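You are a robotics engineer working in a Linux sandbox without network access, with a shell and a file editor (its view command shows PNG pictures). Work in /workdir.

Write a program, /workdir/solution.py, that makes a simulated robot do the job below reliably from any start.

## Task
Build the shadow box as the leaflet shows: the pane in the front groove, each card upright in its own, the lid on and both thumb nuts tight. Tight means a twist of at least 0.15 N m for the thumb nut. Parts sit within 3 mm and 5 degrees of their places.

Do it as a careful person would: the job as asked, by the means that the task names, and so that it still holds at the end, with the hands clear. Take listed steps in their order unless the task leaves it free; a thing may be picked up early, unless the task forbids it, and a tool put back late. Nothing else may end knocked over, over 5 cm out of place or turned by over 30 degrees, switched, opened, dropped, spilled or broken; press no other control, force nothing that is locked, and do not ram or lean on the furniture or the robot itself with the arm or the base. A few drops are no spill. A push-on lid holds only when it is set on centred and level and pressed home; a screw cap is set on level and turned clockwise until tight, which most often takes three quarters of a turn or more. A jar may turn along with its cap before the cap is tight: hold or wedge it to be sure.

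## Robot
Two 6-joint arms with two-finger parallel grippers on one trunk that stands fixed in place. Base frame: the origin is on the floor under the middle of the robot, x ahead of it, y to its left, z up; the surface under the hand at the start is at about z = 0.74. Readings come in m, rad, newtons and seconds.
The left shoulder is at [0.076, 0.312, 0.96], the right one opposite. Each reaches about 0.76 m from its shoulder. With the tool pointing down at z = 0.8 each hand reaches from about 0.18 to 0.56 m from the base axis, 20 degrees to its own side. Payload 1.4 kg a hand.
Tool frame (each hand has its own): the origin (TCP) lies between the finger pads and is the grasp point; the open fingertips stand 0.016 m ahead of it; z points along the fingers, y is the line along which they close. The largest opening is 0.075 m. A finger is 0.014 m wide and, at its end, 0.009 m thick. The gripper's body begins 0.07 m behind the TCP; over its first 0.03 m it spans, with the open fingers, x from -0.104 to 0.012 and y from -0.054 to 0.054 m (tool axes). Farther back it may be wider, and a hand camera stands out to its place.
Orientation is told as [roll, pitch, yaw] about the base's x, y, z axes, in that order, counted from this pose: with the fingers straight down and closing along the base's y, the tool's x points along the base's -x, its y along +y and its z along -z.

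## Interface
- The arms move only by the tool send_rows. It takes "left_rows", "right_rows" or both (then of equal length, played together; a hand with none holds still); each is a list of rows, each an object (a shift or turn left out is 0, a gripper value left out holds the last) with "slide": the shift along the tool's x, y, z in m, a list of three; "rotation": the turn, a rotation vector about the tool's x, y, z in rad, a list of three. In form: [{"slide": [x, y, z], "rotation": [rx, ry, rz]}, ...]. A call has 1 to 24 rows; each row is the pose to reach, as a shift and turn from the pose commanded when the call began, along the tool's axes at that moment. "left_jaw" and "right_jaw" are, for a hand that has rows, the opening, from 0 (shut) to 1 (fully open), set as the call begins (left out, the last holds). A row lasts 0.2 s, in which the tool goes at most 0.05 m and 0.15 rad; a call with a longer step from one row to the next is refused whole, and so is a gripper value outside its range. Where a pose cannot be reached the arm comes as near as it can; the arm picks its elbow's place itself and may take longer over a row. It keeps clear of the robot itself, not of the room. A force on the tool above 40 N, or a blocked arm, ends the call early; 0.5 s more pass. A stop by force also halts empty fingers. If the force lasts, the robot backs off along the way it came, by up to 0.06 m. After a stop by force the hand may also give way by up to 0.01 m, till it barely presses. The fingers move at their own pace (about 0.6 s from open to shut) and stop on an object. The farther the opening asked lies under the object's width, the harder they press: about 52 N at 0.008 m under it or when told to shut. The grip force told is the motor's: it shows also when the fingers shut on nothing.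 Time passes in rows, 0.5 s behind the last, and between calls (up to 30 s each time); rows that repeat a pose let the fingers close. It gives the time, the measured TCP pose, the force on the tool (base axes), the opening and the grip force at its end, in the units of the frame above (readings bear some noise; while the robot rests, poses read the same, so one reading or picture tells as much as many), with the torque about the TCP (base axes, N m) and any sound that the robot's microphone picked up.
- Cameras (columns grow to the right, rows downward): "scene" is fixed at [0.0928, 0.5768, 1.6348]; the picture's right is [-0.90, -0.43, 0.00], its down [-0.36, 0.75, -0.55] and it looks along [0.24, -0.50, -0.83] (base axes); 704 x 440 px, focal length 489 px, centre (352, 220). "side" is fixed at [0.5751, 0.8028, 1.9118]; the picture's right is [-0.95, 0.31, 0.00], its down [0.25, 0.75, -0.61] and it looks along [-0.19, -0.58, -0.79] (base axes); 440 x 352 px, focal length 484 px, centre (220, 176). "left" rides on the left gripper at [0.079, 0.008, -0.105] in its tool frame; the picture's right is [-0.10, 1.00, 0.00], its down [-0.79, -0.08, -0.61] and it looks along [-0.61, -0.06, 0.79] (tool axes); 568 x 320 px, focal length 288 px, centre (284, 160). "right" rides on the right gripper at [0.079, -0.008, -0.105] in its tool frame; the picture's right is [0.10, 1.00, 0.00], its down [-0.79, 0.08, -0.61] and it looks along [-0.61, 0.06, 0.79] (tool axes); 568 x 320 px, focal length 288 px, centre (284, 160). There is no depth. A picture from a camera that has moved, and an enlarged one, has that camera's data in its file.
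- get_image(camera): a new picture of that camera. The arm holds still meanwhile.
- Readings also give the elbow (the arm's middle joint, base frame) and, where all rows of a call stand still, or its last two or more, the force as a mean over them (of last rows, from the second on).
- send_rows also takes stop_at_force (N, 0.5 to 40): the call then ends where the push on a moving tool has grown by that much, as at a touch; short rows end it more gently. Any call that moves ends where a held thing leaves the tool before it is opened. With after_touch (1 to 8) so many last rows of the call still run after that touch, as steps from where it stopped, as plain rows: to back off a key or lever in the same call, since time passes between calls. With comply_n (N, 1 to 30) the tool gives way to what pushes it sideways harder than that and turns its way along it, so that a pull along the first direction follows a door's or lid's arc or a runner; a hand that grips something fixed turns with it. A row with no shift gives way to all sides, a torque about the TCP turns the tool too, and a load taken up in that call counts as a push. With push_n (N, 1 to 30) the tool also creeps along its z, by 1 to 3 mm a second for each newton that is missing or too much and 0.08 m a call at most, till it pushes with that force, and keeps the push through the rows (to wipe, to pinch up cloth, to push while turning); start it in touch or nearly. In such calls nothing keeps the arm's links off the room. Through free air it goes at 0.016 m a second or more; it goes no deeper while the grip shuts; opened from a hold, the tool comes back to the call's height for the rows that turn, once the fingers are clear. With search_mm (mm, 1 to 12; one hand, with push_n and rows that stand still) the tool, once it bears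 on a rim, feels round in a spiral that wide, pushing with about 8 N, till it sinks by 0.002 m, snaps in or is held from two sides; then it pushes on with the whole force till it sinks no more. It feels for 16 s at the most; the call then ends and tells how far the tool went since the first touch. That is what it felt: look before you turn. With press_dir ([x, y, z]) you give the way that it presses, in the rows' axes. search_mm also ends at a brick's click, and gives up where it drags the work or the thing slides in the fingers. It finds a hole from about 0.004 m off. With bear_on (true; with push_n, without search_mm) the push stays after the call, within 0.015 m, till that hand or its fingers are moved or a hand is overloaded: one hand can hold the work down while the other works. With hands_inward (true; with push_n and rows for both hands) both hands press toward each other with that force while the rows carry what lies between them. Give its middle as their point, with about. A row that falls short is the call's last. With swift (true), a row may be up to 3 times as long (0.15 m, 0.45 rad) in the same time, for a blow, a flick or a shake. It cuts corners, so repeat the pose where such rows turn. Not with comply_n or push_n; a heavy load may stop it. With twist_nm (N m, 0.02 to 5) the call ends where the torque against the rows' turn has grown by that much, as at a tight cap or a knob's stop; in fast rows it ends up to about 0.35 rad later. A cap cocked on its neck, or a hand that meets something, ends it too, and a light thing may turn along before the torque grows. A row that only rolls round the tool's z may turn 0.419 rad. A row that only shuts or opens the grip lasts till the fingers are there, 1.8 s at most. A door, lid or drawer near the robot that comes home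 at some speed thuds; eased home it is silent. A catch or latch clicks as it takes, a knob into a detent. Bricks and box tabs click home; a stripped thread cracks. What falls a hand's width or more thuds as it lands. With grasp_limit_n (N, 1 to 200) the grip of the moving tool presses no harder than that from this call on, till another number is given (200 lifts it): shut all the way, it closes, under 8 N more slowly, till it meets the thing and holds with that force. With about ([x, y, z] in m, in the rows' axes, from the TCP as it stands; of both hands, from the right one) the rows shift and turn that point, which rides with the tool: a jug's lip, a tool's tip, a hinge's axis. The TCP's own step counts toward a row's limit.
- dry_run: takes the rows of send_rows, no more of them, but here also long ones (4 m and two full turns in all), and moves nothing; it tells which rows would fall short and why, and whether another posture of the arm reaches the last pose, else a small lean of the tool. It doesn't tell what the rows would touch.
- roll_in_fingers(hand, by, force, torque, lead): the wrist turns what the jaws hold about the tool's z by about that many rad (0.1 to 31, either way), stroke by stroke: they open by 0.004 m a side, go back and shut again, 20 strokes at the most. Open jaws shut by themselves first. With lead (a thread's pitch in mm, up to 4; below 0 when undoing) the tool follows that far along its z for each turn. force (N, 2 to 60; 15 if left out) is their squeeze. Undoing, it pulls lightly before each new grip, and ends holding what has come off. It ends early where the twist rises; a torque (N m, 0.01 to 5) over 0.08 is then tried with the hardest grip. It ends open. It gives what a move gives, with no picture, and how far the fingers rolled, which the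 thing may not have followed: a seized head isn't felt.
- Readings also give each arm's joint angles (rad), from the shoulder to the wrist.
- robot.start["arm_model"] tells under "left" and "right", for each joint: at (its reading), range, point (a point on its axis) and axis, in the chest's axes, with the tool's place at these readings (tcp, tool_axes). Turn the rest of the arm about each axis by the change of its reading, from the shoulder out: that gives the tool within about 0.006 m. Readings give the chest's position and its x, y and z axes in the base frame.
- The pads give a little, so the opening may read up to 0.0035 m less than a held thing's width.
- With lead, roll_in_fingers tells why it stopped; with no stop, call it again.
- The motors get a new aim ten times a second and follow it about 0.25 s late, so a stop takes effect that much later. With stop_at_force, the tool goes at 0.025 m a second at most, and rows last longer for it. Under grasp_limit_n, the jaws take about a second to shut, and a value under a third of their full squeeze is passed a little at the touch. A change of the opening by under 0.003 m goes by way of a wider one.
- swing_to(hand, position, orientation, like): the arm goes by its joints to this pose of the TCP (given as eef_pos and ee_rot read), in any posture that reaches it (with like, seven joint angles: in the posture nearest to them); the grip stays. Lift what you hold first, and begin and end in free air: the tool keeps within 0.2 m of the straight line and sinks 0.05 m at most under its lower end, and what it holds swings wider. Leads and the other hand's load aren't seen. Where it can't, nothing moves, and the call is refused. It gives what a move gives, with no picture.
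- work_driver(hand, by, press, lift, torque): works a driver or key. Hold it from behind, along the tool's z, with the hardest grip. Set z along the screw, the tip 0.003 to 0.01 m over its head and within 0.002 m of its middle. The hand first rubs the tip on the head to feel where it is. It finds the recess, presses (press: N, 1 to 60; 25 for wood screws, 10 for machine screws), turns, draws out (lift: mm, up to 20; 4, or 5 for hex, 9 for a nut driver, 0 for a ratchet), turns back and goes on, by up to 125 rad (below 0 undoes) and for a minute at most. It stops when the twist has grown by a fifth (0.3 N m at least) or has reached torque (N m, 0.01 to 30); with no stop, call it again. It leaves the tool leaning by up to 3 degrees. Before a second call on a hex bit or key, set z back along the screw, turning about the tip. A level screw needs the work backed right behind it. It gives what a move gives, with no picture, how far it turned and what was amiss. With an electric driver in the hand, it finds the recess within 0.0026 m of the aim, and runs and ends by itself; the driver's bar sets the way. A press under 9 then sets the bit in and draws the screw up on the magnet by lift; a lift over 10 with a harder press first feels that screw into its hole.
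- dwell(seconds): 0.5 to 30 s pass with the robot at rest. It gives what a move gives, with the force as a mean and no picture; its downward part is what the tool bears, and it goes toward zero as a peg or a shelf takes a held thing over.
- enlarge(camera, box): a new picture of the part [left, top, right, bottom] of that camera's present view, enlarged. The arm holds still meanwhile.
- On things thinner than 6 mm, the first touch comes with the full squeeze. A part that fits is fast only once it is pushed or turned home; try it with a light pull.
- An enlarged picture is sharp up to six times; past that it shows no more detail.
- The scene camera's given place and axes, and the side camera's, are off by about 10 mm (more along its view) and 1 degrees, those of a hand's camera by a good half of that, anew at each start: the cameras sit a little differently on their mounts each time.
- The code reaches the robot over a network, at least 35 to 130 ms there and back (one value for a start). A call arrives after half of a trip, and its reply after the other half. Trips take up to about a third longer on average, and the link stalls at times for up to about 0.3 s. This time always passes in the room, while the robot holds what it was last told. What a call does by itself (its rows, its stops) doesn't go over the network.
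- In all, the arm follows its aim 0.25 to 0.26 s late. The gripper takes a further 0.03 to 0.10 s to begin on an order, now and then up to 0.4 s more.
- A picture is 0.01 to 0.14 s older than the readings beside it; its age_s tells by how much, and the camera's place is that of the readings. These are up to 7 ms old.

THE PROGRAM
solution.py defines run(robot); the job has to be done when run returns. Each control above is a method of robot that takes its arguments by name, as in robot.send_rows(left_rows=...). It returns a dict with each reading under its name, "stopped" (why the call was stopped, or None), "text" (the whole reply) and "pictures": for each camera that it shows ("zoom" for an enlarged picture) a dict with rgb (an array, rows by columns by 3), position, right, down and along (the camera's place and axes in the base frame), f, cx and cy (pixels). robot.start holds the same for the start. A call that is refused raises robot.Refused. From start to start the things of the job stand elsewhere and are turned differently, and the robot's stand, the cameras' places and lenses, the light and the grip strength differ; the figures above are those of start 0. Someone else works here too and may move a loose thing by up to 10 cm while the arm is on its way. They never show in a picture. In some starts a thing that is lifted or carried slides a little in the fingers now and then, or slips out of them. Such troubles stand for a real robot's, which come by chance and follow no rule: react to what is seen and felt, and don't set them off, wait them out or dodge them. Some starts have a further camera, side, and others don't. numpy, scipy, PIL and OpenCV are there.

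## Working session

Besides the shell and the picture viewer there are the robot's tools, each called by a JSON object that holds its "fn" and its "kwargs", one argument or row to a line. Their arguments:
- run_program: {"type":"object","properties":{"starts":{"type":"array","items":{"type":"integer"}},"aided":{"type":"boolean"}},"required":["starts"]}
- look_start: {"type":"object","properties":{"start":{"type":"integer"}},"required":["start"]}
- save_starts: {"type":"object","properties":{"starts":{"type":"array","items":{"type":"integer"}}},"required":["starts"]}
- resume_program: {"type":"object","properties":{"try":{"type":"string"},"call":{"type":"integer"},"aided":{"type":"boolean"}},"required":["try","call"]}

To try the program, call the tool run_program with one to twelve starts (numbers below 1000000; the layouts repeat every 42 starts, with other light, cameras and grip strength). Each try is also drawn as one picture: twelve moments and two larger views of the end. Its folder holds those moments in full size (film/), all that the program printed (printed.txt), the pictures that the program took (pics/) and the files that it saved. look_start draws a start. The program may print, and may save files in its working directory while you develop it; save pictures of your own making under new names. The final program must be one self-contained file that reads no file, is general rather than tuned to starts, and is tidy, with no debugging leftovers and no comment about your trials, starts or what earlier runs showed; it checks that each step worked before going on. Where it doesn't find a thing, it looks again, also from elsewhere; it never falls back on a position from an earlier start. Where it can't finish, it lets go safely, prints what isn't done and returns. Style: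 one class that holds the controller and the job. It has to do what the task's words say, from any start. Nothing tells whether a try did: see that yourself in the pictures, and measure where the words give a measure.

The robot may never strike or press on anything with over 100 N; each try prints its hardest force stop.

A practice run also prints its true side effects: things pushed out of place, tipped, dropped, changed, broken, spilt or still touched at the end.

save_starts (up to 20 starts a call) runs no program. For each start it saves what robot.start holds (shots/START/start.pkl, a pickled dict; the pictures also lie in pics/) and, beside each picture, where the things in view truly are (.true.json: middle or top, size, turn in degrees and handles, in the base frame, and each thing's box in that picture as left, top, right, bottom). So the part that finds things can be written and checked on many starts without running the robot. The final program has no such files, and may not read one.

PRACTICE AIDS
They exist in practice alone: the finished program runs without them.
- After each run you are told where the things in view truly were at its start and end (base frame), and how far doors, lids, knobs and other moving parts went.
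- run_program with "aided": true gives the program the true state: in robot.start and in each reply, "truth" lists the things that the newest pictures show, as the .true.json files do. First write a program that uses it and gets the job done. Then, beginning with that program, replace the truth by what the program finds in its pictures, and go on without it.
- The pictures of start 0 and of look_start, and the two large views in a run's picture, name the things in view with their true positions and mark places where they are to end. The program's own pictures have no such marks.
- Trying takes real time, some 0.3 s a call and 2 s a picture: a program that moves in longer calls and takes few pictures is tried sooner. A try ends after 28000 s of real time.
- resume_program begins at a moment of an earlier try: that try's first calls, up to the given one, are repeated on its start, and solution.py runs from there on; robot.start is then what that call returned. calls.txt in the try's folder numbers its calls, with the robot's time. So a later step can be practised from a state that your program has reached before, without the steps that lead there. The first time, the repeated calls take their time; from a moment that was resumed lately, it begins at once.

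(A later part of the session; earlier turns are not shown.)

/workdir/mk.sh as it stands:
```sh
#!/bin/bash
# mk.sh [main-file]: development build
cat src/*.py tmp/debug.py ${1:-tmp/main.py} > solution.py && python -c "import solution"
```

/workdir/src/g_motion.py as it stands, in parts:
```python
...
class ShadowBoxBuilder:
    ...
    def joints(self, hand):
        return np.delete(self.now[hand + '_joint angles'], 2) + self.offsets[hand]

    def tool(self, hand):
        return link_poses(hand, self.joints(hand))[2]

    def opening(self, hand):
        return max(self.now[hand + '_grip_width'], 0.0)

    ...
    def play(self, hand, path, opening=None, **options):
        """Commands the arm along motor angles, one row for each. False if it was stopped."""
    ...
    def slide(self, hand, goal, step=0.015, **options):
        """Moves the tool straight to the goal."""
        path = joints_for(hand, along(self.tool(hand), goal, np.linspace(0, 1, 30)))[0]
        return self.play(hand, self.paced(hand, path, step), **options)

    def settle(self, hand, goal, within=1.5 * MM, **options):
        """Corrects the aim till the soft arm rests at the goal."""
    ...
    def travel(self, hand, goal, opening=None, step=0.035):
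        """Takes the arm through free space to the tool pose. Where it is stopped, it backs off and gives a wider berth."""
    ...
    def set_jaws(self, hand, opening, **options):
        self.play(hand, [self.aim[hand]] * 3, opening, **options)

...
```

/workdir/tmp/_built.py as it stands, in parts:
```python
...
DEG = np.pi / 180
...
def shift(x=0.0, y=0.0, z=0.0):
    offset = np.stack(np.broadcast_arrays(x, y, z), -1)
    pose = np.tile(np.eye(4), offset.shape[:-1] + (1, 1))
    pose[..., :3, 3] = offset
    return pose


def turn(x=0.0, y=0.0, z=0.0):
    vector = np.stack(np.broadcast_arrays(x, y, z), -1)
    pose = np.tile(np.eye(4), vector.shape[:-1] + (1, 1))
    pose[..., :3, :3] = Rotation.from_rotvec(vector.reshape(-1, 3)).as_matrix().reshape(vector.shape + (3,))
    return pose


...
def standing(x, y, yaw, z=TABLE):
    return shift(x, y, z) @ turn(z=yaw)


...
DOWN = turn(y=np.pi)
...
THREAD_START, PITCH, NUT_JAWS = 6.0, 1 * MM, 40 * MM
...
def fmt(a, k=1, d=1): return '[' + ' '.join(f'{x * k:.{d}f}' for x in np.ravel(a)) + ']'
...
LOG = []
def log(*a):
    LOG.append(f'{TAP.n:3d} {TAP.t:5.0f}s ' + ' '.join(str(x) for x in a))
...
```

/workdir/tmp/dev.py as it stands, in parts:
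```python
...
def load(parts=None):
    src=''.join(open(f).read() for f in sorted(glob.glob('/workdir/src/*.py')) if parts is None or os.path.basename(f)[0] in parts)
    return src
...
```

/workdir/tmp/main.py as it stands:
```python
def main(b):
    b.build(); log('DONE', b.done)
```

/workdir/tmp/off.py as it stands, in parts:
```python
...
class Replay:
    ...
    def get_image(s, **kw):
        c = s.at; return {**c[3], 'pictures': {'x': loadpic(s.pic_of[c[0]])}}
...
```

View /workdir/tmp/a.png

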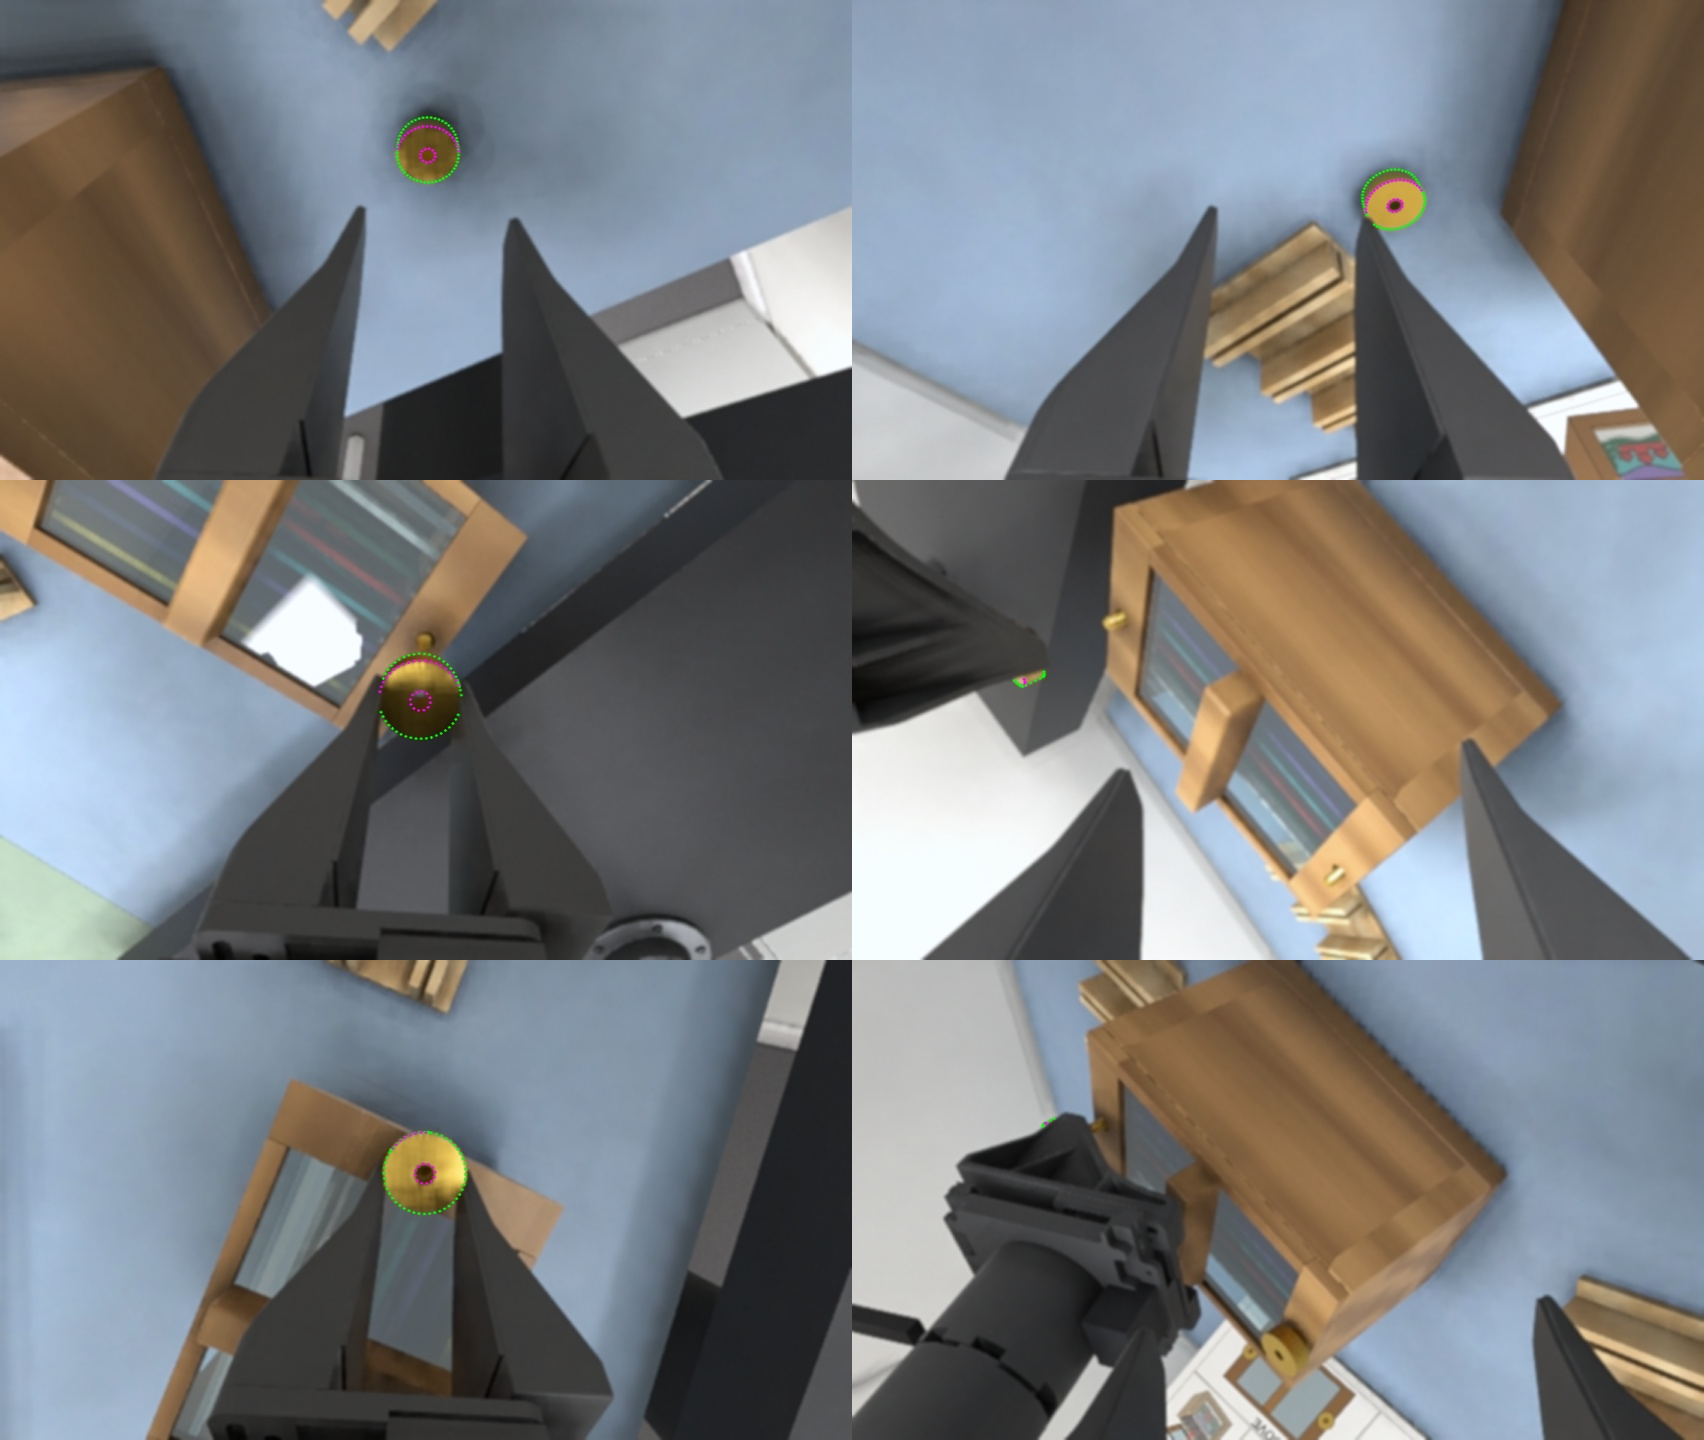

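```bash
cd /workdir; awk '/before second nut/{f=1} f' runs/034_start266/log.txt | grep -v "  roll\|regrip\|  find box" | cut -c1-190 | head -70
```

```text
504   878s ==  before second nut real 1567s cpu 229s
504   878s GRASP second nut right [4 0 19] tilt 13
505   883s     travel r [0.204 -0.314 0.812] left [-2.4 0.5 -2.0] room 0.21 free 35 w 44.3
506   883s   find second nut [506] share 0.08 n 7 [-3.1 0.8 1.7][0.2 -0.1 -0.1] 0.0s
506   883s   find second nut [506] share 0.06 n 5 [21.2 2.6 1.8][0.2 -0.1 0.8] 0.1s
506   883s   find second nut [506] share 0.08 n 7 [-3.1 0.8 1.7][0.2 -0.1 -0.1] 0.2s
506   883s   find second nut [506] share 0.08 n 7 [-3.1 0.8 1.7][0.2 -0.1 -0.1] 0.1s
506   883s   SEEK second nut False
506   883s HUNT second nut
507   888s     travel l [0.200 0.200 1.000] left [-3.0 -1.4 0.9] room 0.03 free 100 w 74.8
510   891s     travel r [0.200 -0.200 1.000] left [-1.5 1.7 3.5] room -0.00 free 100 w 75.0
512   892s   find second nut [509, 512] share 0.47 n 42 [-3.7 1.7 1.3][0.1 -0.0 -0.5] 0.3s
512   892s   find second nut [509] share 0.00 n 0 [-3.7 1.7 1.3][0.1 -0.0 -0.5] 0.0s
512   892s   find second nut [512] share 0.47 n 42 [-3.7 1.6 1.1][0.1 0.0 -0.6] 0.0s
512   892s   SEEK second nut True
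513   894s   ! send_rows | right hand out of reach, approached as far as the arm can: row 7 (row 7: the arm would meet the robot's body; short by 0.005 m and 0.0 rad)
513   894s     travel r [0.200 -0.312 0.814] left [-7.2 -6.7 -5.8] room 0.17 free 36 w 44.0
514   896s     slide r [-7.2 -6.7 -36.8] left [-0.2 -0.0 1.4][0.1 -0.5 -0.2] F [0.4 1.4 0.2] w 44.0
515   898s     slide r [-0.1 -0.0 -25.4] left [-0.2 0.6 -1.1][0.2 -0.5 -0.2] F [-0.5 0.3 1.7] w 44.0
516   899s   grasped True w 24.4
517   901s   ! send_rows | right hand out of reach, approached as far as the arm can: row 5 (row 5: the arm would meet the robot's body; short by 0.004 m and 0.0 rad)
517   901s     slide r [0.0 0.0 130.0] left [20.3 1.6 -63.9][0.0 1.6 0.1] F [0.7 -0.2 -2.3] w 24.4
518   905s     travel r [0.303 -0.025 0.931] left [4.0 -3.9 -4.0] room 0.20 free 37 w 24.4
519   909s     travel l [0.314 0.177 0.992] left [1.0 1.0 -2.7] room 0.34 free 94 w 74.8
522   910s   find right [522, 521] share 0.54 n 73 [-0.6 0.2 -1.4][-0.0 -0.7 0.0] 0.1s
522   910s   ALIGN True [-1.2 0.4 48.4][-0.2 1.1 0.3] mid believed [-1.1 0.4 48.4] true [-2.0 0.0 47.0] tilt 1
523   914s     slide r [0.6 -0.5 -35.4] left [-6.1 -1.9 2.9][-0.4 -1.1 -0.2] F [1.0 -0.2 0.0] w 24.4
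524   914s     slide r [3.6 -4.1 -4.5] left [-4.0 -1.9 1.4][-0.2 -0.7 -0.2] F [0.1 -0.2 -0.5] w 24.4
525   915s     slide r [2.2 -3.4 -2.4] left [-2.3 -1.7 0.6][-0.3 -0.6 -0.3] F [-1.3 -1.2 0.4] w 24.4
526   916s     slide r [1.0 -2.5 -1.2] left [-2.0 -1.0 -1.4][-0.3 -0.5 -0.3] F [1.8 1.6 -0.5] w 24.4
527   917s     slide r [1.5 -2.0 0.8] left [-0.5 -0.8 -1.2][0.0 -0.2 -0.3] F [0.1 1.3 -2.2] w 24.4
529   917s   find right [529, 528] share 0.53 n 73 [-0.5 0.0 0.7][-0.1 -1.2 -0.0] 0.1s
529   917s   ALIGN True [-2.3 1.1 11.3][-0.2 -0.7 -0.2] mid believed [-2.4 1.2 11.3] true [-3.4 0.4 10.0] tilt 1
530   920s     slide r [1.6 -2.3 1.6] left [1.2 0.1 -0.3][0.1 0.6 0.1] F [-1.7 -0.8 -1.2] w 24.4
531   920s     slide r [-0.9 0.6 0.6] left [0.9 0.7 -0.5][-0.2 0.4 -0.0] F [-1.3 -1.0 -1.3] w 24.4
532   921s     slide r [-0.3 1.0 0.7] left [1.5 -1.1 2.2][0.1 0.6 0.0] F [-1.4 -0.8 -1.6] w 24.4
533   922s     slide r [-2.2 0.1 -1.8] left [1.0 0.1 0.6][-0.0 0.1 -0.2] F [-0.6 0.7 0.2] w 24.4
534   923s     slide r [-0.9 0.6 -0.4] left [0.2 0.2 0.2][-0.1 0.0 -0.1] F [0.1 -0.2 0.6] w 24.4
536   923s   find right [536, 535] share 0.53 n 73 [0.3 -0.0 -0.4][-0.0 0.4 -0.0] 0.1s
536   923s   ALIGN True [0.9 -0.0 14.0][-0.2 0.7 -0.1] mid believed [1.0 -0.0 14.0] true [0.7 -0.7 13.0] tilt 1
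537   926s   ! send_rows | stopped in row 3 (right hand): the force on the tool changed by as much as was asked; the commanded pose now lies on the row's line, as far along as the tool got
537   926s     slide r [-0.9 0.7 -11.0] left [-2.7 0.5 7.5][0.3 -1.0 -0.0] F [-2.0 -1.4 -0.6] w 24.4
539   926s   find right [539, 538] share 0.53 n 74 [-0.2 0.0 0.3][-0.1 -0.2 0.0] 0.1s
539   926s   ALIGN True [-0.2 -0.7 10.7][0.4 1.1 -0.2] mid believed [-0.1 -0.7 10.7] true [-1.0 -1.7 10.0] tilt 2
540   945s   ! send_rows | the right tool went since the first touch: [0.0024, 0.0003, -0.0039]
542   945s   find right [542, 541] share 0.60 n 83 [1.3 0.0 -0.9][0.0 -4.8 0.0] 0.1s
542   945s   ALIGN True [0.7 0.9 7.0][-0.4 -0.4 0.9] mid believed [0.6 1.0 7.0] true [0.2 0.1 6.0] tilt 0
543   949s     travel l [0.241 0.258 1.010] left [-0.2 1.8 -1.3] room 0.14 free 100 w 74.8
544   951s     slide r [-1.5 -2.1 -0.0] left [-0.9 -0.1 -1.7][0.7 -1.0 0.7] F [-2.0 -3.4 12.2] w 24.4
548   959s     slide r [-8.5 -4.6 10.9] left [1.8 6.9 -6.3][-2.5 0.0 -1.2] F [-1.7 -2.0 -0.5] w 40.5
549   960s     slide r [-7.2 -1.6 6.0] left [-1.6 8.0 -4.0][-2.6 -0.8 -0.4] F [-0.4 0.5 0.0] w 40.5
550   961s     slide r [-8.1 1.8 3.6] left [-0.7 6.5 -3.1][-2.3 -0.5 -0.1] F [2.2 2.2 0.2] w 40.5
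551   961s     slide r [-6.6 0.8 2.8] left [-0.6 4.9 -2.7][-1.5 -0.3 -0.2] F [-0.1 -0.5 -0.4] w 40.5
557   975s     slide r [-7.0 3.0 -1.1] left [-1.6 2.2 -0.8][-0.7 -0.6 -0.1] F [1.2 1.7 -0.1] w 40.1
558   976s     slide r [-2.3 1.5 0.8] left [-2.2 2.8 -0.8][-0.7 -0.6 -0.3] F [0.0 0.3 -1.3] w 40.1
559   977s     slide r [-2.9 2.0 0.8] left [-1.4 2.5 -0.4][-0.7 -0.5 -0.1] F [-0.2 0.8 -0.7] w 40.1
560   978s     slide r [-2.6 1.2 0.3] left [-1.8 3.0 -0.2][-0.5 -0.3 -0.3] F [0.2 0.5 -1.1] w 40.1
566   991s     slide r [-2.6 1.4 0.2] left [-0.2 2.2 0.5][-0.9 0.0 -0.2] F [-1.6 -2.4 0.4] w 39.9
567   992s     slide r [-2.2 -0.1 -0.5] left [0.7 3.1 1.1][-0.9 0.1 -0.1] F [-1.3 -2.0 0.6] w 39.9
568   993s     slide r [-3.0 -1.0 -1.2] left [0.6 3.0 0.4][-0.9 0.0 -0.1] F [-1.7 -1.7 0.9] w 39.9
569   994s     slide r [-2.9 -0.9 -0.5] left [-0.2 3.7 0.4][-0.9 0.0 -0.3] F [-1.4 -1.0 0.9] w 39.9
575  1007s     slide r [-3.3 -0.4 2.3] left [-2.1 1.0 -1.2][-0.4 -0.5 -0.3] F [2.5 2.8 0.3] w 39.8
576  1008s     slide r [-1.3 1.9 1.2] left [-0.5 1.4 -0.9][-0.5 -0.4 -0.2] F [-0.6 0.2 -0.8] w 39.8
582  1022s     slide r [-2.2 2.3 -0.2] left [-1.7 2.6 -0.4][-0.5 0.0 0.2] F [-0.9 -2.6 -0.8] w 39.7
583  1022s     slide r [-2.8 1.3 0.4] left [0.2 2.3 -0.2][-0.5 0.1 0.3] F [-1.3 -2.5 -0.3] w 39.7
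584  1023s     slide r [-2.2 -0.5 0.2] left [1.4 2.8 0.1][-0.6 0.3 0.1] F [1.0 0.5 0.0] w 39.7
585  1024s     slide r [-2.6 -1.7 -0.1] left [0.8 1.7 -0.7][-0.5 0.1 0.1] F [0.6 0.4 0.6] w 39.7
591  1038s     slide r [-2.5 -0.5 1.0] left [-1.0 2.6 -0.8][-0.4 -0.4 -0.4] F [1.5 1.8 0.1] w 39.6
592  1038s     slide r [-2.7 0.7 0.8] left [-0.3 1.2 0.0][-0.5 -0.4 -0.2] F [1.7 1.7 -0.6] w 39.6
598  1052s     slide r [-1.4 1.9 1.4] left [-0.6 2.5 0.7][-0.4 0.0 0.0] F [-0.4 -2.2 0.0] w 39.7
```

```bash
cd /workdir; cat > tmp/nutstat.py <<'E'
import glob, re, sys, numpy as np
rows = []; fin = []
for f in sorted(glob.glob('runs/03[0-9]_start*/log.txt') + glob.glob('runs/02[4-9]_start*/log.txt')):
    nut = False; tilt = None
    for l in open(f):
        if 'GRASP' in l: nut = 'nut' in l; tilt = int(l.split('tilt')[1])
        m = re.search(r'ALIGN True .* believed \[(.*?)\] true \[(.*?)\] tilt (\d+)', l)
        if nut and m:
            a, b = (np.array(x.split(), float) for x in m.groups()[:2]); rows.append((*(a - b), tilt, b[2]))
r = np.array(rows); print(len(r))
for t in np.unique(r[:, 3]):
    s = r[r[:, 3] == t]; print(t, len(s), 'mean', s[:, :3].mean(0).round(2), 'sd', s[:, :3].std(0).round(2), '|dz|>1.5', (abs(s[:, 2]) > 1.5).mean().round(3), 'lat>1.5', (np.hypot(s[:, 0], s[:, 1]) > 1.5).mean().round(3))
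E
python tmp/nutstat.py; grep -l "grasped False" runs/0[23][0-9]_start*/log.txt | wc -l; ls -d runs/0[23][0-9]_start* | wc -l; grep -B14 "grasped False" runs/0[23][0-9]_start*/log.txt | grep GRASP | sed 's/.*GRASP //' | awk '{print $1, $2}' | sort | uniq -c
```

```text
19
98
      1 backing left
      4 box right
      8 first nut
      1 lid 
      8 lid left
      2 lid right
      6 second nutTraceback (most recent call last):
  File "/workdir/tmp/nutstat.py", line 6, in <module>
    if 'GRASP' in l: nut = 'nut' in l; tilt = int(l.split('tilt')[1])
                                                  ~~~~~~~~~~~~~~~^^^
IndexError: list index out of range
```

```bash
cd /workdir; sed -i "s/if 'GRASP' in l: nut = 'nut' in l; tilt = int(l.split('tilt')\[1\])/if 'GRASP' in l and 'tilt' in l: nut = 'nut' in l; tilt = int(l.split('tilt')[1])/" tmp/nutstat.py; python tmp/nutstat.py;  awk '/before second nut/{f=1} f' runs/034_start266/log.txt | grep -v "  find box\|    slide" | cut -c1-200 | tail -42 | head -30
```

```text
385
0.0 300 mean [-0.83 -4.68  0.3 ] sd [ 4.68 26.85  1.05] |dz|>1.5 0.037 lat>1.5 0.23
13.0 33 mean [0.56 0.21 0.5 ] sd [0.71 0.79 0.54] |dz|>1.5 0.0 lat>1.5 0.182
23.0 52 mean [11.4   4.7   0.72] sd [40.11 15.12  1.02] |dz|>1.5 0.173 lat>1.5 0.5
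700  1222s   find second nut [700] share 0.00 n 0 [170.5 33.0 0.0][0.0 0.0 0.0] 0.0s
700  1222s   SEEK second nut False
701  1226s     travel l [0.280 0.300 1.000] left [0.6 0.8 -1.9] room 0.11 free 100 w 74.8
704  1230s     travel r [0.280 -0.300 1.000] left [-1.6 0.9 -0.5] room 0.08 free 100 w 75.0
706  1230s   find second nut 6 share 0.00 n 0 [170.5 33.0 0.0][0.0 0.0 0.0] 0.8s
706  1230s   find second nut [691] share 0.00 n 0 [170.5 33.0 0.0][0.0 0.0 0.0] 0.0s
706  1230s   find second nut [694] share 0.00 n 0 [170.5 33.0 0.0][0.0 0.0 0.0] 0.0s
706  1230s   find second nut [697] share 0.00 n 0 [170.5 33.0 0.0][0.0 0.0 0.0] 0.1s
706  1230s   find second nut [700] share 0.00 n 0 [170.5 33.0 0.0][0.0 0.0 0.0] 0.0s
706  1230s   find second nut [703] share 0.00 n 0 [170.5 33.0 0.0][0.0 0.0 0.0] 0.0s
706  1230s   find second nut [706] share 0.00 n 0 [170.5 33.0 0.0][0.0 0.0 0.0] 0.0s
706  1230s   SEEK second nut False
707  1236s     travel l [0.300 0.120 1.000] left [0.9 -2.3 1.2] room 0.11 free 100 w 74.8
710  1241s     travel r [0.300 -0.120 1.000] left [-0.4 1.1 -1.4] room 0.09 free 29 w 75.0
712  1242s   find second nut 8 share 0.00 n 0 [170.5 33.0 0.0][0.0 0.0 0.0] 1.1s
712  1242s   find second nut [691] share 0.00 n 0 [170.5 33.0 0.0][0.0 0.0 0.0] 0.1s
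712  1242s   find second nut [694] share 0.00 n 0 [170.5 33.0 0.0][0.0 0.0 0.0] 0.0s
712  1242s   find second nut [697] share 0.00 n 0 [170.5 33.0 0.0][0.0 0.0 0.0] 0.0s
712  1242s   find second nut [700] share 0.00 n 0 [170.5 33.0 0.0][0.0 0.0 0.0] 0.0s
712  1242s   find second nut [703] share 0.00 n 0 [170.5 33.0 0.0][0.0 0.0 0.0] 0.0s
712  1242s   find second nut [706] share 0.00 n 0 [170.5 33.0 0.0][0.0 0.0 0.0] 0.0s
712  1242s   find second nut [709] share 0.00 n 0 [170.5 33.0 0.0][0.0 0.0 0.0] 0.0s
712  1242s   find second nut [712] share 0.00 n 0 [170.5 33.0 0.0][0.0 0.0 0.0] 0.0s
712  1242s   SEEK second nut False
713  1246s     travel l [0.200 0.100 1.000] left [-1.5 1.4 1.0] room 0.09 free 20 w 74.8
716  1250s     travel r [0.200 -0.100 1.000] left [-0.8 -0.6 -0.5] room 0.06 free -12 w 75.0
718  1251s   find second nut 10 share 0.00 n 0 [170.5 33.0 0.0][0.0 0.0 0.0] 1.1s
718  1251s   find second nut [691] share 0.00 n 0 [170.5 33.0 0.0][0.0 0.0 0.0] 0.0s
718  1251s   find second nut [694] share 0.00 n 0 [170.5 33.0 0.0][0.0 0.0 0.0] 0.0s
718  1251s   find second nut [697] share 0.00 n 0 [170.5 33.0 0.0][0.0 0.0 0.0] 0.0s
```

```bash
cd /workdir; awk '/before second nut/{f=1} f' runs/034_start266/log.txt | grep -v "second nut \[" | cut -c1-220 | awk '$1>=660 && $1<=695'; awk '/before second nut/{f=1} f' runs/034_start266/log.txt | grep "regrip\|  roll" | cut -c1-200 | head -8
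```

```text
660  1168s   roll 2.50 False w 23.0 F [1.8 3.2 -0.5] T [-0.10 0.10 0.06]
663  1174s   find box [663] share 0.54 n 162 [-0.5 -0.8 0.7][0.3 0.1 -0.2] 0.6s
664  1176s     slide r [-2.8 0.9 1.2] left [-0.9 2.6 -0.8][-0.5 0.0 -0.4] F [-2.0 -2.2 -0.6] w 39.9
665  1176s     slide r [-2.7 0.4 0.8] left [-0.8 2.7 -0.1][-0.6 0.1 -0.4] F [-1.7 -2.0 -1.1] w 39.9
666  1177s     slide r [-2.8 0.3 0.1] left [0.4 2.5 -0.4][-0.6 0.1 0.0] F [-0.1 -0.9 0.6] w 39.9
667  1178s     slide r [-2.4 -0.8 0.3] left [0.8 2.9 0.1][-0.7 0.2 0.0] F [-0.3 -2.1 -0.7] w 39.9
668  1179s   regrip [-0.2 -1.3 -0.4][0.4 -0.1 0.2] w 23.1 true [-0.2 -0.6 0.0] yaw 116.0 tilt 0 box [0.357, -0.057] 147.0
669  1184s   roll 2.48 False w 22.7 F [3.6 2.5 -0.2] T [-0.26 0.27 0.07]
672  1190s   find box [672] share 0.53 n 128 [0.1 0.2 -1.0][-0.0 -0.0 -0.5] 0.4s
673  1191s     slide r [-1.9 0.6 1.0] left [-1.0 1.8 -1.0][-0.4 -0.3 -0.1] F [2.3 1.3 0.0] w 39.8
674  1192s     slide r [-1.9 0.6 1.0] left [0.6 2.3 -0.7][-0.5 -0.1 0.0] F [-0.2 -1.7 0.1] w 39.8
675  1193s     slide r [-2.1 -1.0 0.7] left [-0.3 2.6 -1.1][-0.5 -0.2 0.0] F [1.2 0.7 -0.3] w 39.8
676  1194s     slide r [-2.6 -0.2 1.1] left [0.2 1.9 -0.4][-0.5 -0.1 0.0] F [1.9 1.1 0.6] w 39.8
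677  1195s   regrip [0.6 -1.1 1.1][0.1 0.2 0.1] w 23.8 true [-0.2 -0.5 0.0] yaw -22.0 tilt 0 box [0.357, -0.057] 147.0
678  1197s   ! send_rows | stopped in row 7 (right hand): the torque grew by the amount asked; the commanded pose is now the measured one
678  1197s   roll 0.72 True w 23.0 F [1.8 2.2 1.1] T [-0.05 -0.06 -0.07]
681  1201s   find box [681] share 0.54 n 103 [0.8 -1.5 -0.3][0.3 0.1 -1.5] 0.4s
682  1202s     slide r [8.5 6.3 -9.4] left [3.7 -6.4 6.5][1.2 1.4 1.0] F [-0.6 -2.9 1.4] w 39.7
683  1203s     slide r [7.1 -0.0 -6.8] left [2.4 -5.1 6.2][1.0 0.7 0.6] F [-2.9 -2.8 2.6] w 39.7
684  1204s     slide r [5.4 0.4 -6.4] left [1.9 -5.0 5.8][1.0 0.7 0.5] F [-2.8 1.8 7.7] w 39.7
685  1205s     slide r [5.2 0.7 -5.9] left [1.7 -4.6 5.0][0.9 0.4 0.4] F [-3.9 -0.2 12.2] w 39.6
686  1206s   ! send_rows | stops so far: 1, the hardest at 40 N stopped in row 1 (right hand): the force on the tool passed its limit at 40 N (the readings are from after the stop); the commanded pose is now the measured
688  1209s     slide r [0.0 0.0 60.0] left [0.7 8.2 -4.4][-1.2 0.5 -0.1] F [-1.4 -2.1 -1.5] w 44.0
688  1209s HUNT second nut
689  1210s     travel l [0.200 0.200 1.000] left [-0.1 3.5 1.3] room 0.03 free -26 w 74.8
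692  1216s     travel r [0.200 -0.200 1.000] left [-5.7 -1.0 2.7] room -0.00 free 100 w 75.0
694  1217s   SEEK second nut False
695  1219s     travel l [0.360 0.200 1.000] left [0.6 -4.2 -1.3] room 0.12 free 100 w 74.8
552   963s   regrip [-0.4 -0.9 2.6][0.8 0.3 -0.1] w 23.6 true [0.3 -0.1 6.0] yaw -62.0 tilt 0 box [0.36, -0.063] 150.0
553   967s   roll 2.49 False w 23.0 F [-0.4 1.7 -3.9] T [-0.01 0.06 0.05]
561   979s   regrip [1.4 -1.7 -0.5][0.4 0.0 0.0] w 23.9 true [0.3 -0.1 5.0] yaw 151.0 tilt 0 box [0.359, -0.062] 150.0
562   984s   roll 2.49 False w 23.0 F [2.6 4.1 -0.5] T [-0.32 0.14 0.03]
570   995s   regrip [0.4 -2.1 0.1][0.3 0.2 0.0] w 24.1 true [0.3 -0.1 5.0] yaw 15.0 tilt 0 box [0.359, -0.062] 150.0
571   999s   roll 2.49 False w 23.9 F [1.5 0.2 -1.4] T [-0.13 0.02 0.02]
577  1009s   regrip [0.7 -1.5 0.4][0.6 0.3 0.0] w 24.8 true [0.3 -0.1 5.0] yaw -125.0 tilt 0 box [0.359, -0.062] 150.0
578  1014s   roll 2.49 False w 24.8 F [3.6 3.3 -1.0] T [-0.20 0.35 0.07]
```

```bash
cd /workdir; cat > tmp/lag.py <<'E'
import pickle, sys, numpy as np
st, calls = pickle.load(open(f'/workdir/runs/{sys.argv[1]}/dump.pkl','rb'))[:2]
np.set_printoptions(precision=3, suppress=True, linewidth=200)
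for n in map(int, sys.argv[2:]):
    c = [c for c in calls if c[0] == n][0]
    print(n, c[2], [k for k in c[3] if not k.startswith(('left', 'right'))]); print('\n'.join(l for l in c[3]['text'].split('\n') if not l.startswith(('left_', 'chest', 'truth'))))
for n, s in sorted(st.items()):
    if n > int(sys.argv[2]) - 150: print(n, s['sag']['right'])
E
python tmp/lag.py 034_start266 513 540 686 | cut -c1-330
```

```text
513 {'right_jaw': 0.5866666666666667, 'right_rows': 7} ['stopped', 'text', 't', 'chest position', 'chest axes', 'truth']
t: 894.4
right_eef_pos: [0.1961, -0.3063, 0.8237]
right_ee_rot: [0.009, 0.265, -0.031]
right_ft_force: [5.6, -0.8, 3.5]
right_wrist_torque: [0.06, 1.15, -0.07]
right_grip_width: 0.044
right_finger_force: 0.1
right_joint angles: [-0.047, 0.157, 0.0, 2.429, 0.82, 1.567, -0.016]
right_elbow: [0.1236, -0.3037, 1.2216]
right hand out of reach, approached as far as the arm can: row 7 (row 7: the arm would meet the robot's body; short by 0.005 m and 0.0 rad)
right joints allow a turn about the tool's z of: [0.524, -0.698]
540 {'push_n': 8, 'search_mm': 4, 'press_dir': [-0.2654087792332901, -0.01747193527964333, 0.9639776508734416], 'right_rows': 6} ['stopped', 'text', 't', 'the right tool went since the first touch', 'chest position', 'chest axes', 'truth']
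t: 944.7
right_eef_pos: [0.2967, -0.0296, 0.8918]
right_ee_rot: [-0.04, 0.349, -0.487]
right_ft_force: [-4.9, -2.9, 6.0]
right_mean force: [-0.01, -0.15, 8.17]
right_wrist_torque: [0.24, -0.27, -0.02]
right_grip_width: 0.0244
right_finger_force: 57.8
right_joint angles: [0.614, 0.614, 0.0, 1.478, 1.25, 1.279, 1.065]
right_elbow: [0.2004, -0.2019, 1.1761]
right joints allow a turn about the tool's z of: [0.873, -3.316]
the right tool went since the first touch: [0.0024, 0.0003, -0.0039]
686 {'right_jaw': 0.0, 'right_rows': 3} ['stopped', 'text', 't', 'chest position', 'chest axes', 'stops so far', 'stopped in row 1 (right hand)', 'truth']
t: 1205.7
right_eef_pos: [0.2964, -0.0147, 0.8983]
right_ee_rot: [0.049, 0.019, 2.093]
right_ft_force: [-1.8, -2.2, 0.5]
right_mean force: [-3.03, -0.43, 11.61]
right_wrist_torque: [-0.03, -0.02, -0.02]
right_grip_width: 0.0003
right_finger_force: 0.1
right_joint angles: [0.983, 0.529, 0.0, 1.484, 1.182, 1.566, -1.11]
right_elbow: [0.1415, -0.1718, 1.1878]
right joints allow a turn about the tool's z of: [3.316, -0.873]
stops so far: 1, the hardest at 40 N
stopped in row 1 (right hand): the force on the tool passed its limit at 40 N (the readings are from after the stop); the commanded pose is now the measured one
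366 [-0.002 -0.005 -0.01   0.01  -0.012  0.004]
373 [-0.005 -0.016 -0.003  0.005 -0.035  0.002]
377 [-0.005 -0.017 -0.002  0.004 -0.037  0.003]
380 [-0.005 -0.016  0.     0.003 -0.038  0.003]
391 [-0.001 -0.013 -0.014  0.01  -0.031  0.004]
398 [-0.002 -0.015 -0.007  0.008 -0.028  0.003]
405 [-0.003 -0.017 -0.007  0.009 -0.03   0.003]
412 [-0.001 -0.015 -0.013  0.012 -0.029  0.004]
419 [-0.003 -0.014 -0.009  0.01  -0.028  0.003]
425 [-0.002 -0.014 -0.008  0.008 -0.03   0.003]
430 [-0.003 -0.017 -0.007  0.008 -0.03   0.004]
437 [-0.002 -0.013 -0.013  0.011 -0.027  0.005]
443 [-0.003 -0.016 -0.007  0.009 -0.028  0.003]
449 [-0.003 -0.015 -0.008  0.008 -0.03   0.004]
455 [-0.003 -0.017 -0.005  0.007 -0.028  0.003]
461 [-0.003 -0.014 -0.014  0.013 -0.033  0.003]
467 [-0.003 -0.018 -0.007  0.01  -0.032  0.003]
475 [-0.002 -0.015 -0.013  0.01  -0.031  0.001]
482 [-0.004 -0.016 -0.011  0.011 -0.029  0.002]
488 [-0.003 -0.014 -0.008  0.009 -0.031  0.004]
497 [ 0.     0.007 -0.011  0.004  0.003  0.013]
502 [ 0.001  0.003 -0.01   0.006  0.002  0.008]
504 [ 0.001  0.003 -0.01   0.006  0.002  0.008]
520 [ 0.005 -0.009  0.004 -0.011  0.002  0.014]
527 [-0.003 -0.022  0.025 -0.033  0.018  0.002]
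534 [-0.003 -0.02   0.027 -0.033  0.008 -0.   ]
537 [-0.003 -0.02   0.027 -0.033  0.008 -0.   ]
540 [-0.002 -0.013  0.018 -0.022  0.005 -0.   ]
552 [-0.003 -0.022 -0.02   0.056 -0.053 -0.019]
561 [-0.    -0.027 -0.018  0.06  -0.059 -0.016]
570 [ 0.    -0.021 -0.02   0.06  -0.06  -0.017]
577 [-0.001 -0.026 -0.017  0.06  -0.06  -0.017]
586 [ 0.    -0.021 -0.023  0.06  -0.06  -0.01 ]
593 [-0.002 -0.026 -0.014  0.06  -0.06  -0.019]
602 [ 0.    -0.02  -0.02   0.06  -0.06  -0.013]
609 [-0.002 -0.025 -0.018  0.06  -0.06  -0.019]
618 [-0.001 -0.023 -0.021  0.06  -0.06  -0.014]
626 [ 0.001 -0.023 -0.015  0.06  -0.06  -0.013]
632 [ 0.    -0.023 -0.019  0.06  -0.06  -0.016]
641 [-0.002 -0.021 -0.026  0.06  -0.06  -0.019]
650 [-0.001 -0.023 -0.021  0.06  -0.06  -0.018]
659 [-0.004 -0.024 -0.023  0.06  -0.06  -0.014]
668 [ 0.001 -0.019 -0.025  0.06  -0.06  -0.017]
677 [ 0.    -0.025 -0.022  0.06  -0.06  -0.015]
```

```bash
cd /workdir; cat > tmp/x2.py <<'E'
RESUME = ('034_start266', 540)
def main(b):
    hand = 'right'
    def show(tag): log(tag, fmt(b.now[hand + '_eef_pos'], 1e3), fmt(b.now[hand + '_ee_rot'], 1 / DEG), 'F', fmt(b.now[hand + '_ft_force']), 'w', b.opening(hand), b.now['t'])
    show('start')
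    try:
        b.now = TAP.swing_to(hand=hand, position=b.now[hand + '_eef_pos'], orientation=b.now[hand + '_ee_rot'], like=b.now[hand + '_joint angles'])
        show('swung'); log(b.now['text'][:900])
    except TAP.Refused as e: log('refused', e)
    b.aim[hand] = b.joints(hand) - b.offsets[hand]
    TAP.get_image(camera='scene'); log([t for t in TAP.truth if 'nut' in t['name']])
    b.set_jaws(hand, NUT_JAWS); show('opened')
    b.set_jaws(hand, NUT_JAWS); show('opened')
    TAP.get_image(camera='scene'); log([t for t in TAP.truth if 'nut' in t['name']])
    print('\n'.join(LOG))
E
./mk.sh tmp/x2.py; cat tmp/ed.py; sed -n 1,5p runs/034_start266/calls.txt; sed -n 540,543p runs/034_start266/calls.txt | cut -c1-200
```

```text
def sub(p, a, b):
    p = '/workdir/' + p; s = open(p).read(); assert s.count(a) == 1, (p, a, s.count(a)); open(p, 'w').write(s.replace(a, b))
def between(p, a, b, new):
    p = '/workdir/' + p; s = open(p).read(); i = s.index(a); j = s.index(b, i); open(p, 'w').write(s[:i] + new + s[j:])
1 2.3 s send_rows
2 3.1 s send_rows
3 3.1 s get_image
4 4.3 s send_rows
5 5.1 s send_rows
540 944.7 s send_rows
541 944.8 s enlarge
542 944.8 s get_image
543 948.9 s send_rows
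```

{"fn": "resume_program", "kwargs": {
  "try": "034_start266",
  "call": 540,
  "aided": true
}}

```text
start 266: the program ran to its end; ended at 913 s after 5 calls; force stops 1, the hardest at 60 N; side effects: none; picture: runs/035_start266/film.png
truly, at the start (base frame, m): box frame middle [0.307, -0.121, 0.808], turned -174.0 degrees; front pane middle [0.326, -0.322, 0.796], turned -75.0 degrees; snow card middle [0.401, 0.145, 0.796], turned -64.0 degrees; fir card middle [0.372, -0.309, 0.796], turned -75.0 degrees; village card middle [0.358, 0.125, 0.796], turned -64.0 degrees; hill card middle [0.418, -0.297, 0.796], turned -75.0 degrees; mountain card middle [0.444, 0.166, 0.796], turned -64.0 degrees; sky card middle [0.465, -0.285, 0.796], turned -75.0 degrees; backing card middle [0.488, 0.187, 0.796], turned -64.0 degrees; frame lid middle [0.239, 0.156, 0.753], turned -88.0 degrees; thumb nut middle [0.188, -0.315, 0.747], turned -5.0 degrees; thumb nut middle [0.24, -0.353, 0.747], turned 78.0 degrees; ribbon reel middle [0.285, 0.455, 0.749], turned -80.0 degrees; red mailer right inner wall middle [0.293, 0.585, 0.741], turned to -0.0 degrees (shut 90.0, open 0.0); red mailer right wall top middle [0.293, 0.615, 0.741], turned to -0.0 degrees (shut 90.0, open 0.0); card holder middle [0.395, -0.303, 0.754], turned -75.0 degrees
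truly, at the end (base frame, m): box frame middle [0.382, -0.069, 0.808], turned 150.0 degrees; front pane middle [0.326, -0.322, 0.796], turned -75.0 degrees; snow card middle [0.435, -0.128, 0.849], turned -21.0 degrees; fir card middle [0.391, -0.054, 0.808], turned -30.0 degrees; village card middle [0.386, -0.064, 0.808], turned -30.0 degrees; hill card middle [0.379, -0.075, 0.808], turned -30.0 degrees; mountain card middle [0.373, -0.085, 0.808], turned -30.0 degrees; sky card middle [0.367, -0.095, 0.808], turned -30.0 degrees; backing card middle [0.361, -0.106, 0.808], turned -30.0 degrees; frame lid middle [0.239, 0.156, 0.753], turned -88.0 degrees; thumb nut middle [0.24, -0.353, 0.747], turned 78.0 degrees; shadow box leaflet middle [0.696, -0.176, 0.873], turned -95.0 degrees; card holder middle [0.395, -0.303, 0.754], turned -75.0 degrees; card holder middle [0.424, 0.156, 0.754], turned -63.0 degrees
truly, parts that move: red mailer right inner wall turns from 90 (shut) to 0 (open) degrees: -0 at the start, -0 to -0 on the way, -0 at the end; red mailer right wall top turns from 90 (shut) to 0 (open) degrees: -0 at the start, -0 to -0 on the way, -0 at the end
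540     0s start [296.7 -29.6 891.8] [-2.3 20.0 -27.9] F [-4.9 -2.9 6.0] w 0.0244 944.7
540     0s REFUSED it found no way there; nothing moved
540     0s refused it found no way there; nothing moved
541     0s [{'name': 'thumb nut', 'centre': [0.24, -0.353, 0.747], 'size': [0.026, 0.026, 0.014], 'yaw': 78.0, 'tilt': 0, 'foot_top_z': [0.74, 0.754]}]
542   912s opened [601.0 -312.8 879.7] [-0.6 -19.8 -36.0] F [-1.6 -0.4 0.7] w 0.0399 912.1
543   913s opened [601.1 -312.8 879.7] [-0.6 -19.8 -36.0] F [-2.2 -0.1 0.5] w 0.0399 913.2
544   913s [{'name': 'thumb nut', 'centre': [0.24, -0.353, 0.747], 'size': [0.026, 0.026, 0.014], 'yaw': 78.0, 'tilt': 0, 'foot_top_z': [0.74, 0.754]}]
```

```bash
cd /workdir; cat > tmp/x2.py <<'E'
def main(b):
    hand = 'right'
    def show(tag): log(tag, fmt(b.now[hand + '_eef_pos'], 1e3), fmt(b.now[hand + '_ee_rot'], 1 / DEG), 'F', fmt(b.now[hand + '_ft_force']), 'lag', fmt(b.aim[hand] - b.joints(hand), 1, 3), b.now['t'])
    def resync():
        try:
            b.now = TAP.swing_to(hand=hand, position=b.now[hand + '_eef_pos'], orientation=b.now[hand + '_ee_rot'])
            b.aim[hand] = b.joints(hand); show('swung')
        except TAP.Refused as e: log('refused', e)
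    b.unseen = []
    spot = standing(0.30, -0.21, 0, 0.80) @ DOWN @ turn(y=0.3)
    b.travel(hand, spot, 0.0); b.settle(hand, spot); show('hover')
    for mode in ('none', 'swing', 'twist', 'force'):
        b.sag[hand] *= 0
        b.slide(hand, shift(z=-0.07) @ spot, 0.005, stop_at_force=12); show('touch')
        b.play(hand, [b.aim[hand]] * 6, push_n=8, search_mm=4, press_dir=(-b.tool(hand)[2, :3]).tolist()); show('felt')
        if mode == 'swing': resync()
        if mode == 'twist':
            b.play(hand, [b.aim[hand] + [0, 0, 0, 0, 0, 0.01 * k] for k in range(1, 6)], twist_nm=0.02); show('twist')
        if mode == 'force':
            b.slide(hand, shift(z=-0.004) @ b.tool(hand), 0.002, stop_at_force=0.5); show('force')
        b.sag[hand] *= 0
        goal = shift(z=0.05) @ b.tool(hand)
        b.slide(hand, goal); show('up ' + mode)
        b.settle(hand, spot)
    print('\n'.join(l[:230] for l in LOG if 'slide' not in l))
E
./mk.sh tmp/x2.py
```

```text
(no output)
```

{"fn": "run_program", "kwargs": {
  "starts": [266],
  "aided": false
}}

```text
start 266: the program ran to its end; ended at 56 s after 28 calls; force stops 6, the hardest at 47 N; side effects: sb frame is still touched; picture: runs/036_start266/film.png
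truly, at the start (base frame, m): box frame middle [0.307, -0.121, 0.808], turned -174.0 degrees; front pane middle [0.326, -0.322, 0.796], turned -75.0 degrees; snow card middle [0.401, 0.145, 0.796], turned -64.0 degrees; fir card middle [0.372, -0.309, 0.796], turned -75.0 degrees; village card middle [0.358, 0.125, 0.796], turned -64.0 degrees; hill card middle [0.418, -0.297, 0.796], turned -75.0 degrees; mountain card middle [0.444, 0.166, 0.796], turned -64.0 degrees; sky card middle [0.465, -0.285, 0.796], turned -75.0 degrees; backing card middle [0.488, 0.187, 0.796], turned -64.0 degrees; frame lid middle [0.239, 0.156, 0.753], turned -88.0 degrees; thumb nut middle [0.188, -0.315, 0.747], turned -5.0 degrees; thumb nut middle [0.24, -0.353, 0.747], turned 78.0 degrees; ribbon reel middle [0.285, 0.455, 0.749], turned -80.0 degrees; red mailer right inner wall middle [0.293, 0.585, 0.741], turned to -0.0 degrees (shut 90.0, open 0.0); red mailer right wall top middle [0.293, 0.615, 0.741], turned to -0.0 degrees (shut 90.0, open 0.0); card holder middle [0.395, -0.303, 0.754], turned -75.0 degrees
truly, at the end (base frame, m): box frame middle [0.307, -0.12, 0.808], turned -174.0 degrees; front pane middle [0.329, -0.323, 0.796], turned -77.0 degrees; snow card middle [0.401, 0.145, 0.796], turned -64.0 degrees; fir card middle [0.377, -0.319, 0.796], turned -76.0 degrees; village card middle [0.358, 0.125, 0.796], turned -64.0 degrees; hill card middle [0.425, -0.315, 0.796], turned -77.0 degrees; mountain card middle [0.444, 0.166, 0.796], turned -64.0 degrees; sky card middle [0.468, -0.289, 0.796], turned -76.0 degrees; backing card middle [0.488, 0.187, 0.796], turned -64.0 degrees; frame lid middle [0.239, 0.156, 0.753], turned -88.0 degrees; thumb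 nut middle [0.188, -0.315, 0.747], turned -5.0 degrees; thumb nut middle [0.24, -0.353, 0.747], turned 78.0 degrees; card holder middle [0.399, -0.306, 0.754], turned -77.0 degrees; ribbon reel middle [0.285, 0.455, 0.749], turned -80.0 degrees; red mailer right inner wall middle [0.293, 0.585, 0.741], turned to -0.0 degrees (shut 90.0, open 0.0); red mailer right wall top middle [0.293, 0.615, 0.741], turned to -0.0 degrees (shut 90.0, open 0.0)
truly, parts that move: red mailer right inner wall turns from 90 (shut) to 0 (open) degrees: -0 at the start, -0 to -0 on the way, -0 at the end; red mailer right wall top turns from 90 (shut) to 0 (open) degrees: -0 at the start, -0 to -0 on the way, -0 at the end
tool got
 16    35s touch [300.8 -216.7 814.5] [-1.1 17.6 -1.6] F [1.6 -4.3 3.9] lag [0.000 0.000 0.000 0.000 0.000 0.000] 35.4
 17    40s   ! send_rows | the right tool went since the first touch: [0.0029, 0.0018, -0.0158] stops so far: 4, the hardest at 46 N stopped in row 6 (right hand): it sank and bears again, or is held from two sides; the commanded 
 17    40s felt [304.4 -216.1 796.6] [4.8 11.5 -4.1] F [1.8 0.4 3.1] lag [0.000 0.000 0.000 0.000 0.000 0.000] 40.2
 18    41s   ! send_rows | stops so far: 4, the hardest at 46 N stopped in row 3 (right hand): the torque grew by the amount asked; the commanded pose is now the measured one
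 18    41s twist [304.9 -215.9 797.0] [4.8 11.4 -4.5] F [0.0 1.0 2.0] lag [0.000 0.000 0.000 0.000 0.000 0.000] 41.3
 19    43s up twist [304.8 -216.6 845.2] [4.7 11.6 -4.6] F [0.3 0.4 -0.4] lag [0.002 -0.007 0.000 0.002 0.000 0.000] 42.7
 21    45s   ! send_rows | stops so far: 5, the hardest at 46 N stopped in row 1 (right hand): the force on the tool passed its limit at 42 N (the readings are from after the stop); the commanded pose is now the measured one
 22    46s   ! send_rows | stops so far: 5, the hardest at 46 N stopped in row 3 (right hand): the force on the tool changed by as much as was asked; the commanded pose now lies on the row's line, as far along as the tool got
 22    46s touch [296.0 -216.5 816.5] [-0.7 18.9 -1.6] F [4.1 -3.9 3.6] lag [0.000 0.000 0.000 0.000 0.000 0.000] 46.2
 23    51s   ! send_rows | the right tool went since the first touch: [0.0031, 0.0016, -0.0163] stops so far: 5, the hardest at 46 N stopped in row 6 (right hand): it sank and bears again, or is held from two sides; the commanded 
 23    51s felt [299.2 -215.0 797.7] [4.3 11.7 -4.1] F [1.4 -0.2 2.7] lag [0.000 0.000 0.000 0.000 0.000 0.000] 50.6
 24    52s   ! send_rows | stops so far: 5, the hardest at 46 N stopped in row 2 (right hand): the force on the tool changed by as much as was asked; the commanded pose now lies on the row's line, as far along as the tool got
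 24    52s force [299.0 -215.0 797.9] [4.2 11.7 -4.1] F [0.2 0.8 1.8] lag [0.000 0.000 0.000 0.000 0.000 0.000] 51.6
 25    53s up force [299.6 -214.2 846.8] [4.3 11.7 -3.9] F [-0.9 -0.4 -2.5] lag [-0.002 -0.005 0.002 0.003 0.000 0.000] 53.0
 28    56s   ! send_rows | stops so far: 6, the hardest at 47 N stopped in row 1 (right hand): the force on the tool passed its limit at 47 N (the readings are from after the stop); the commanded pose is now the measured one
```

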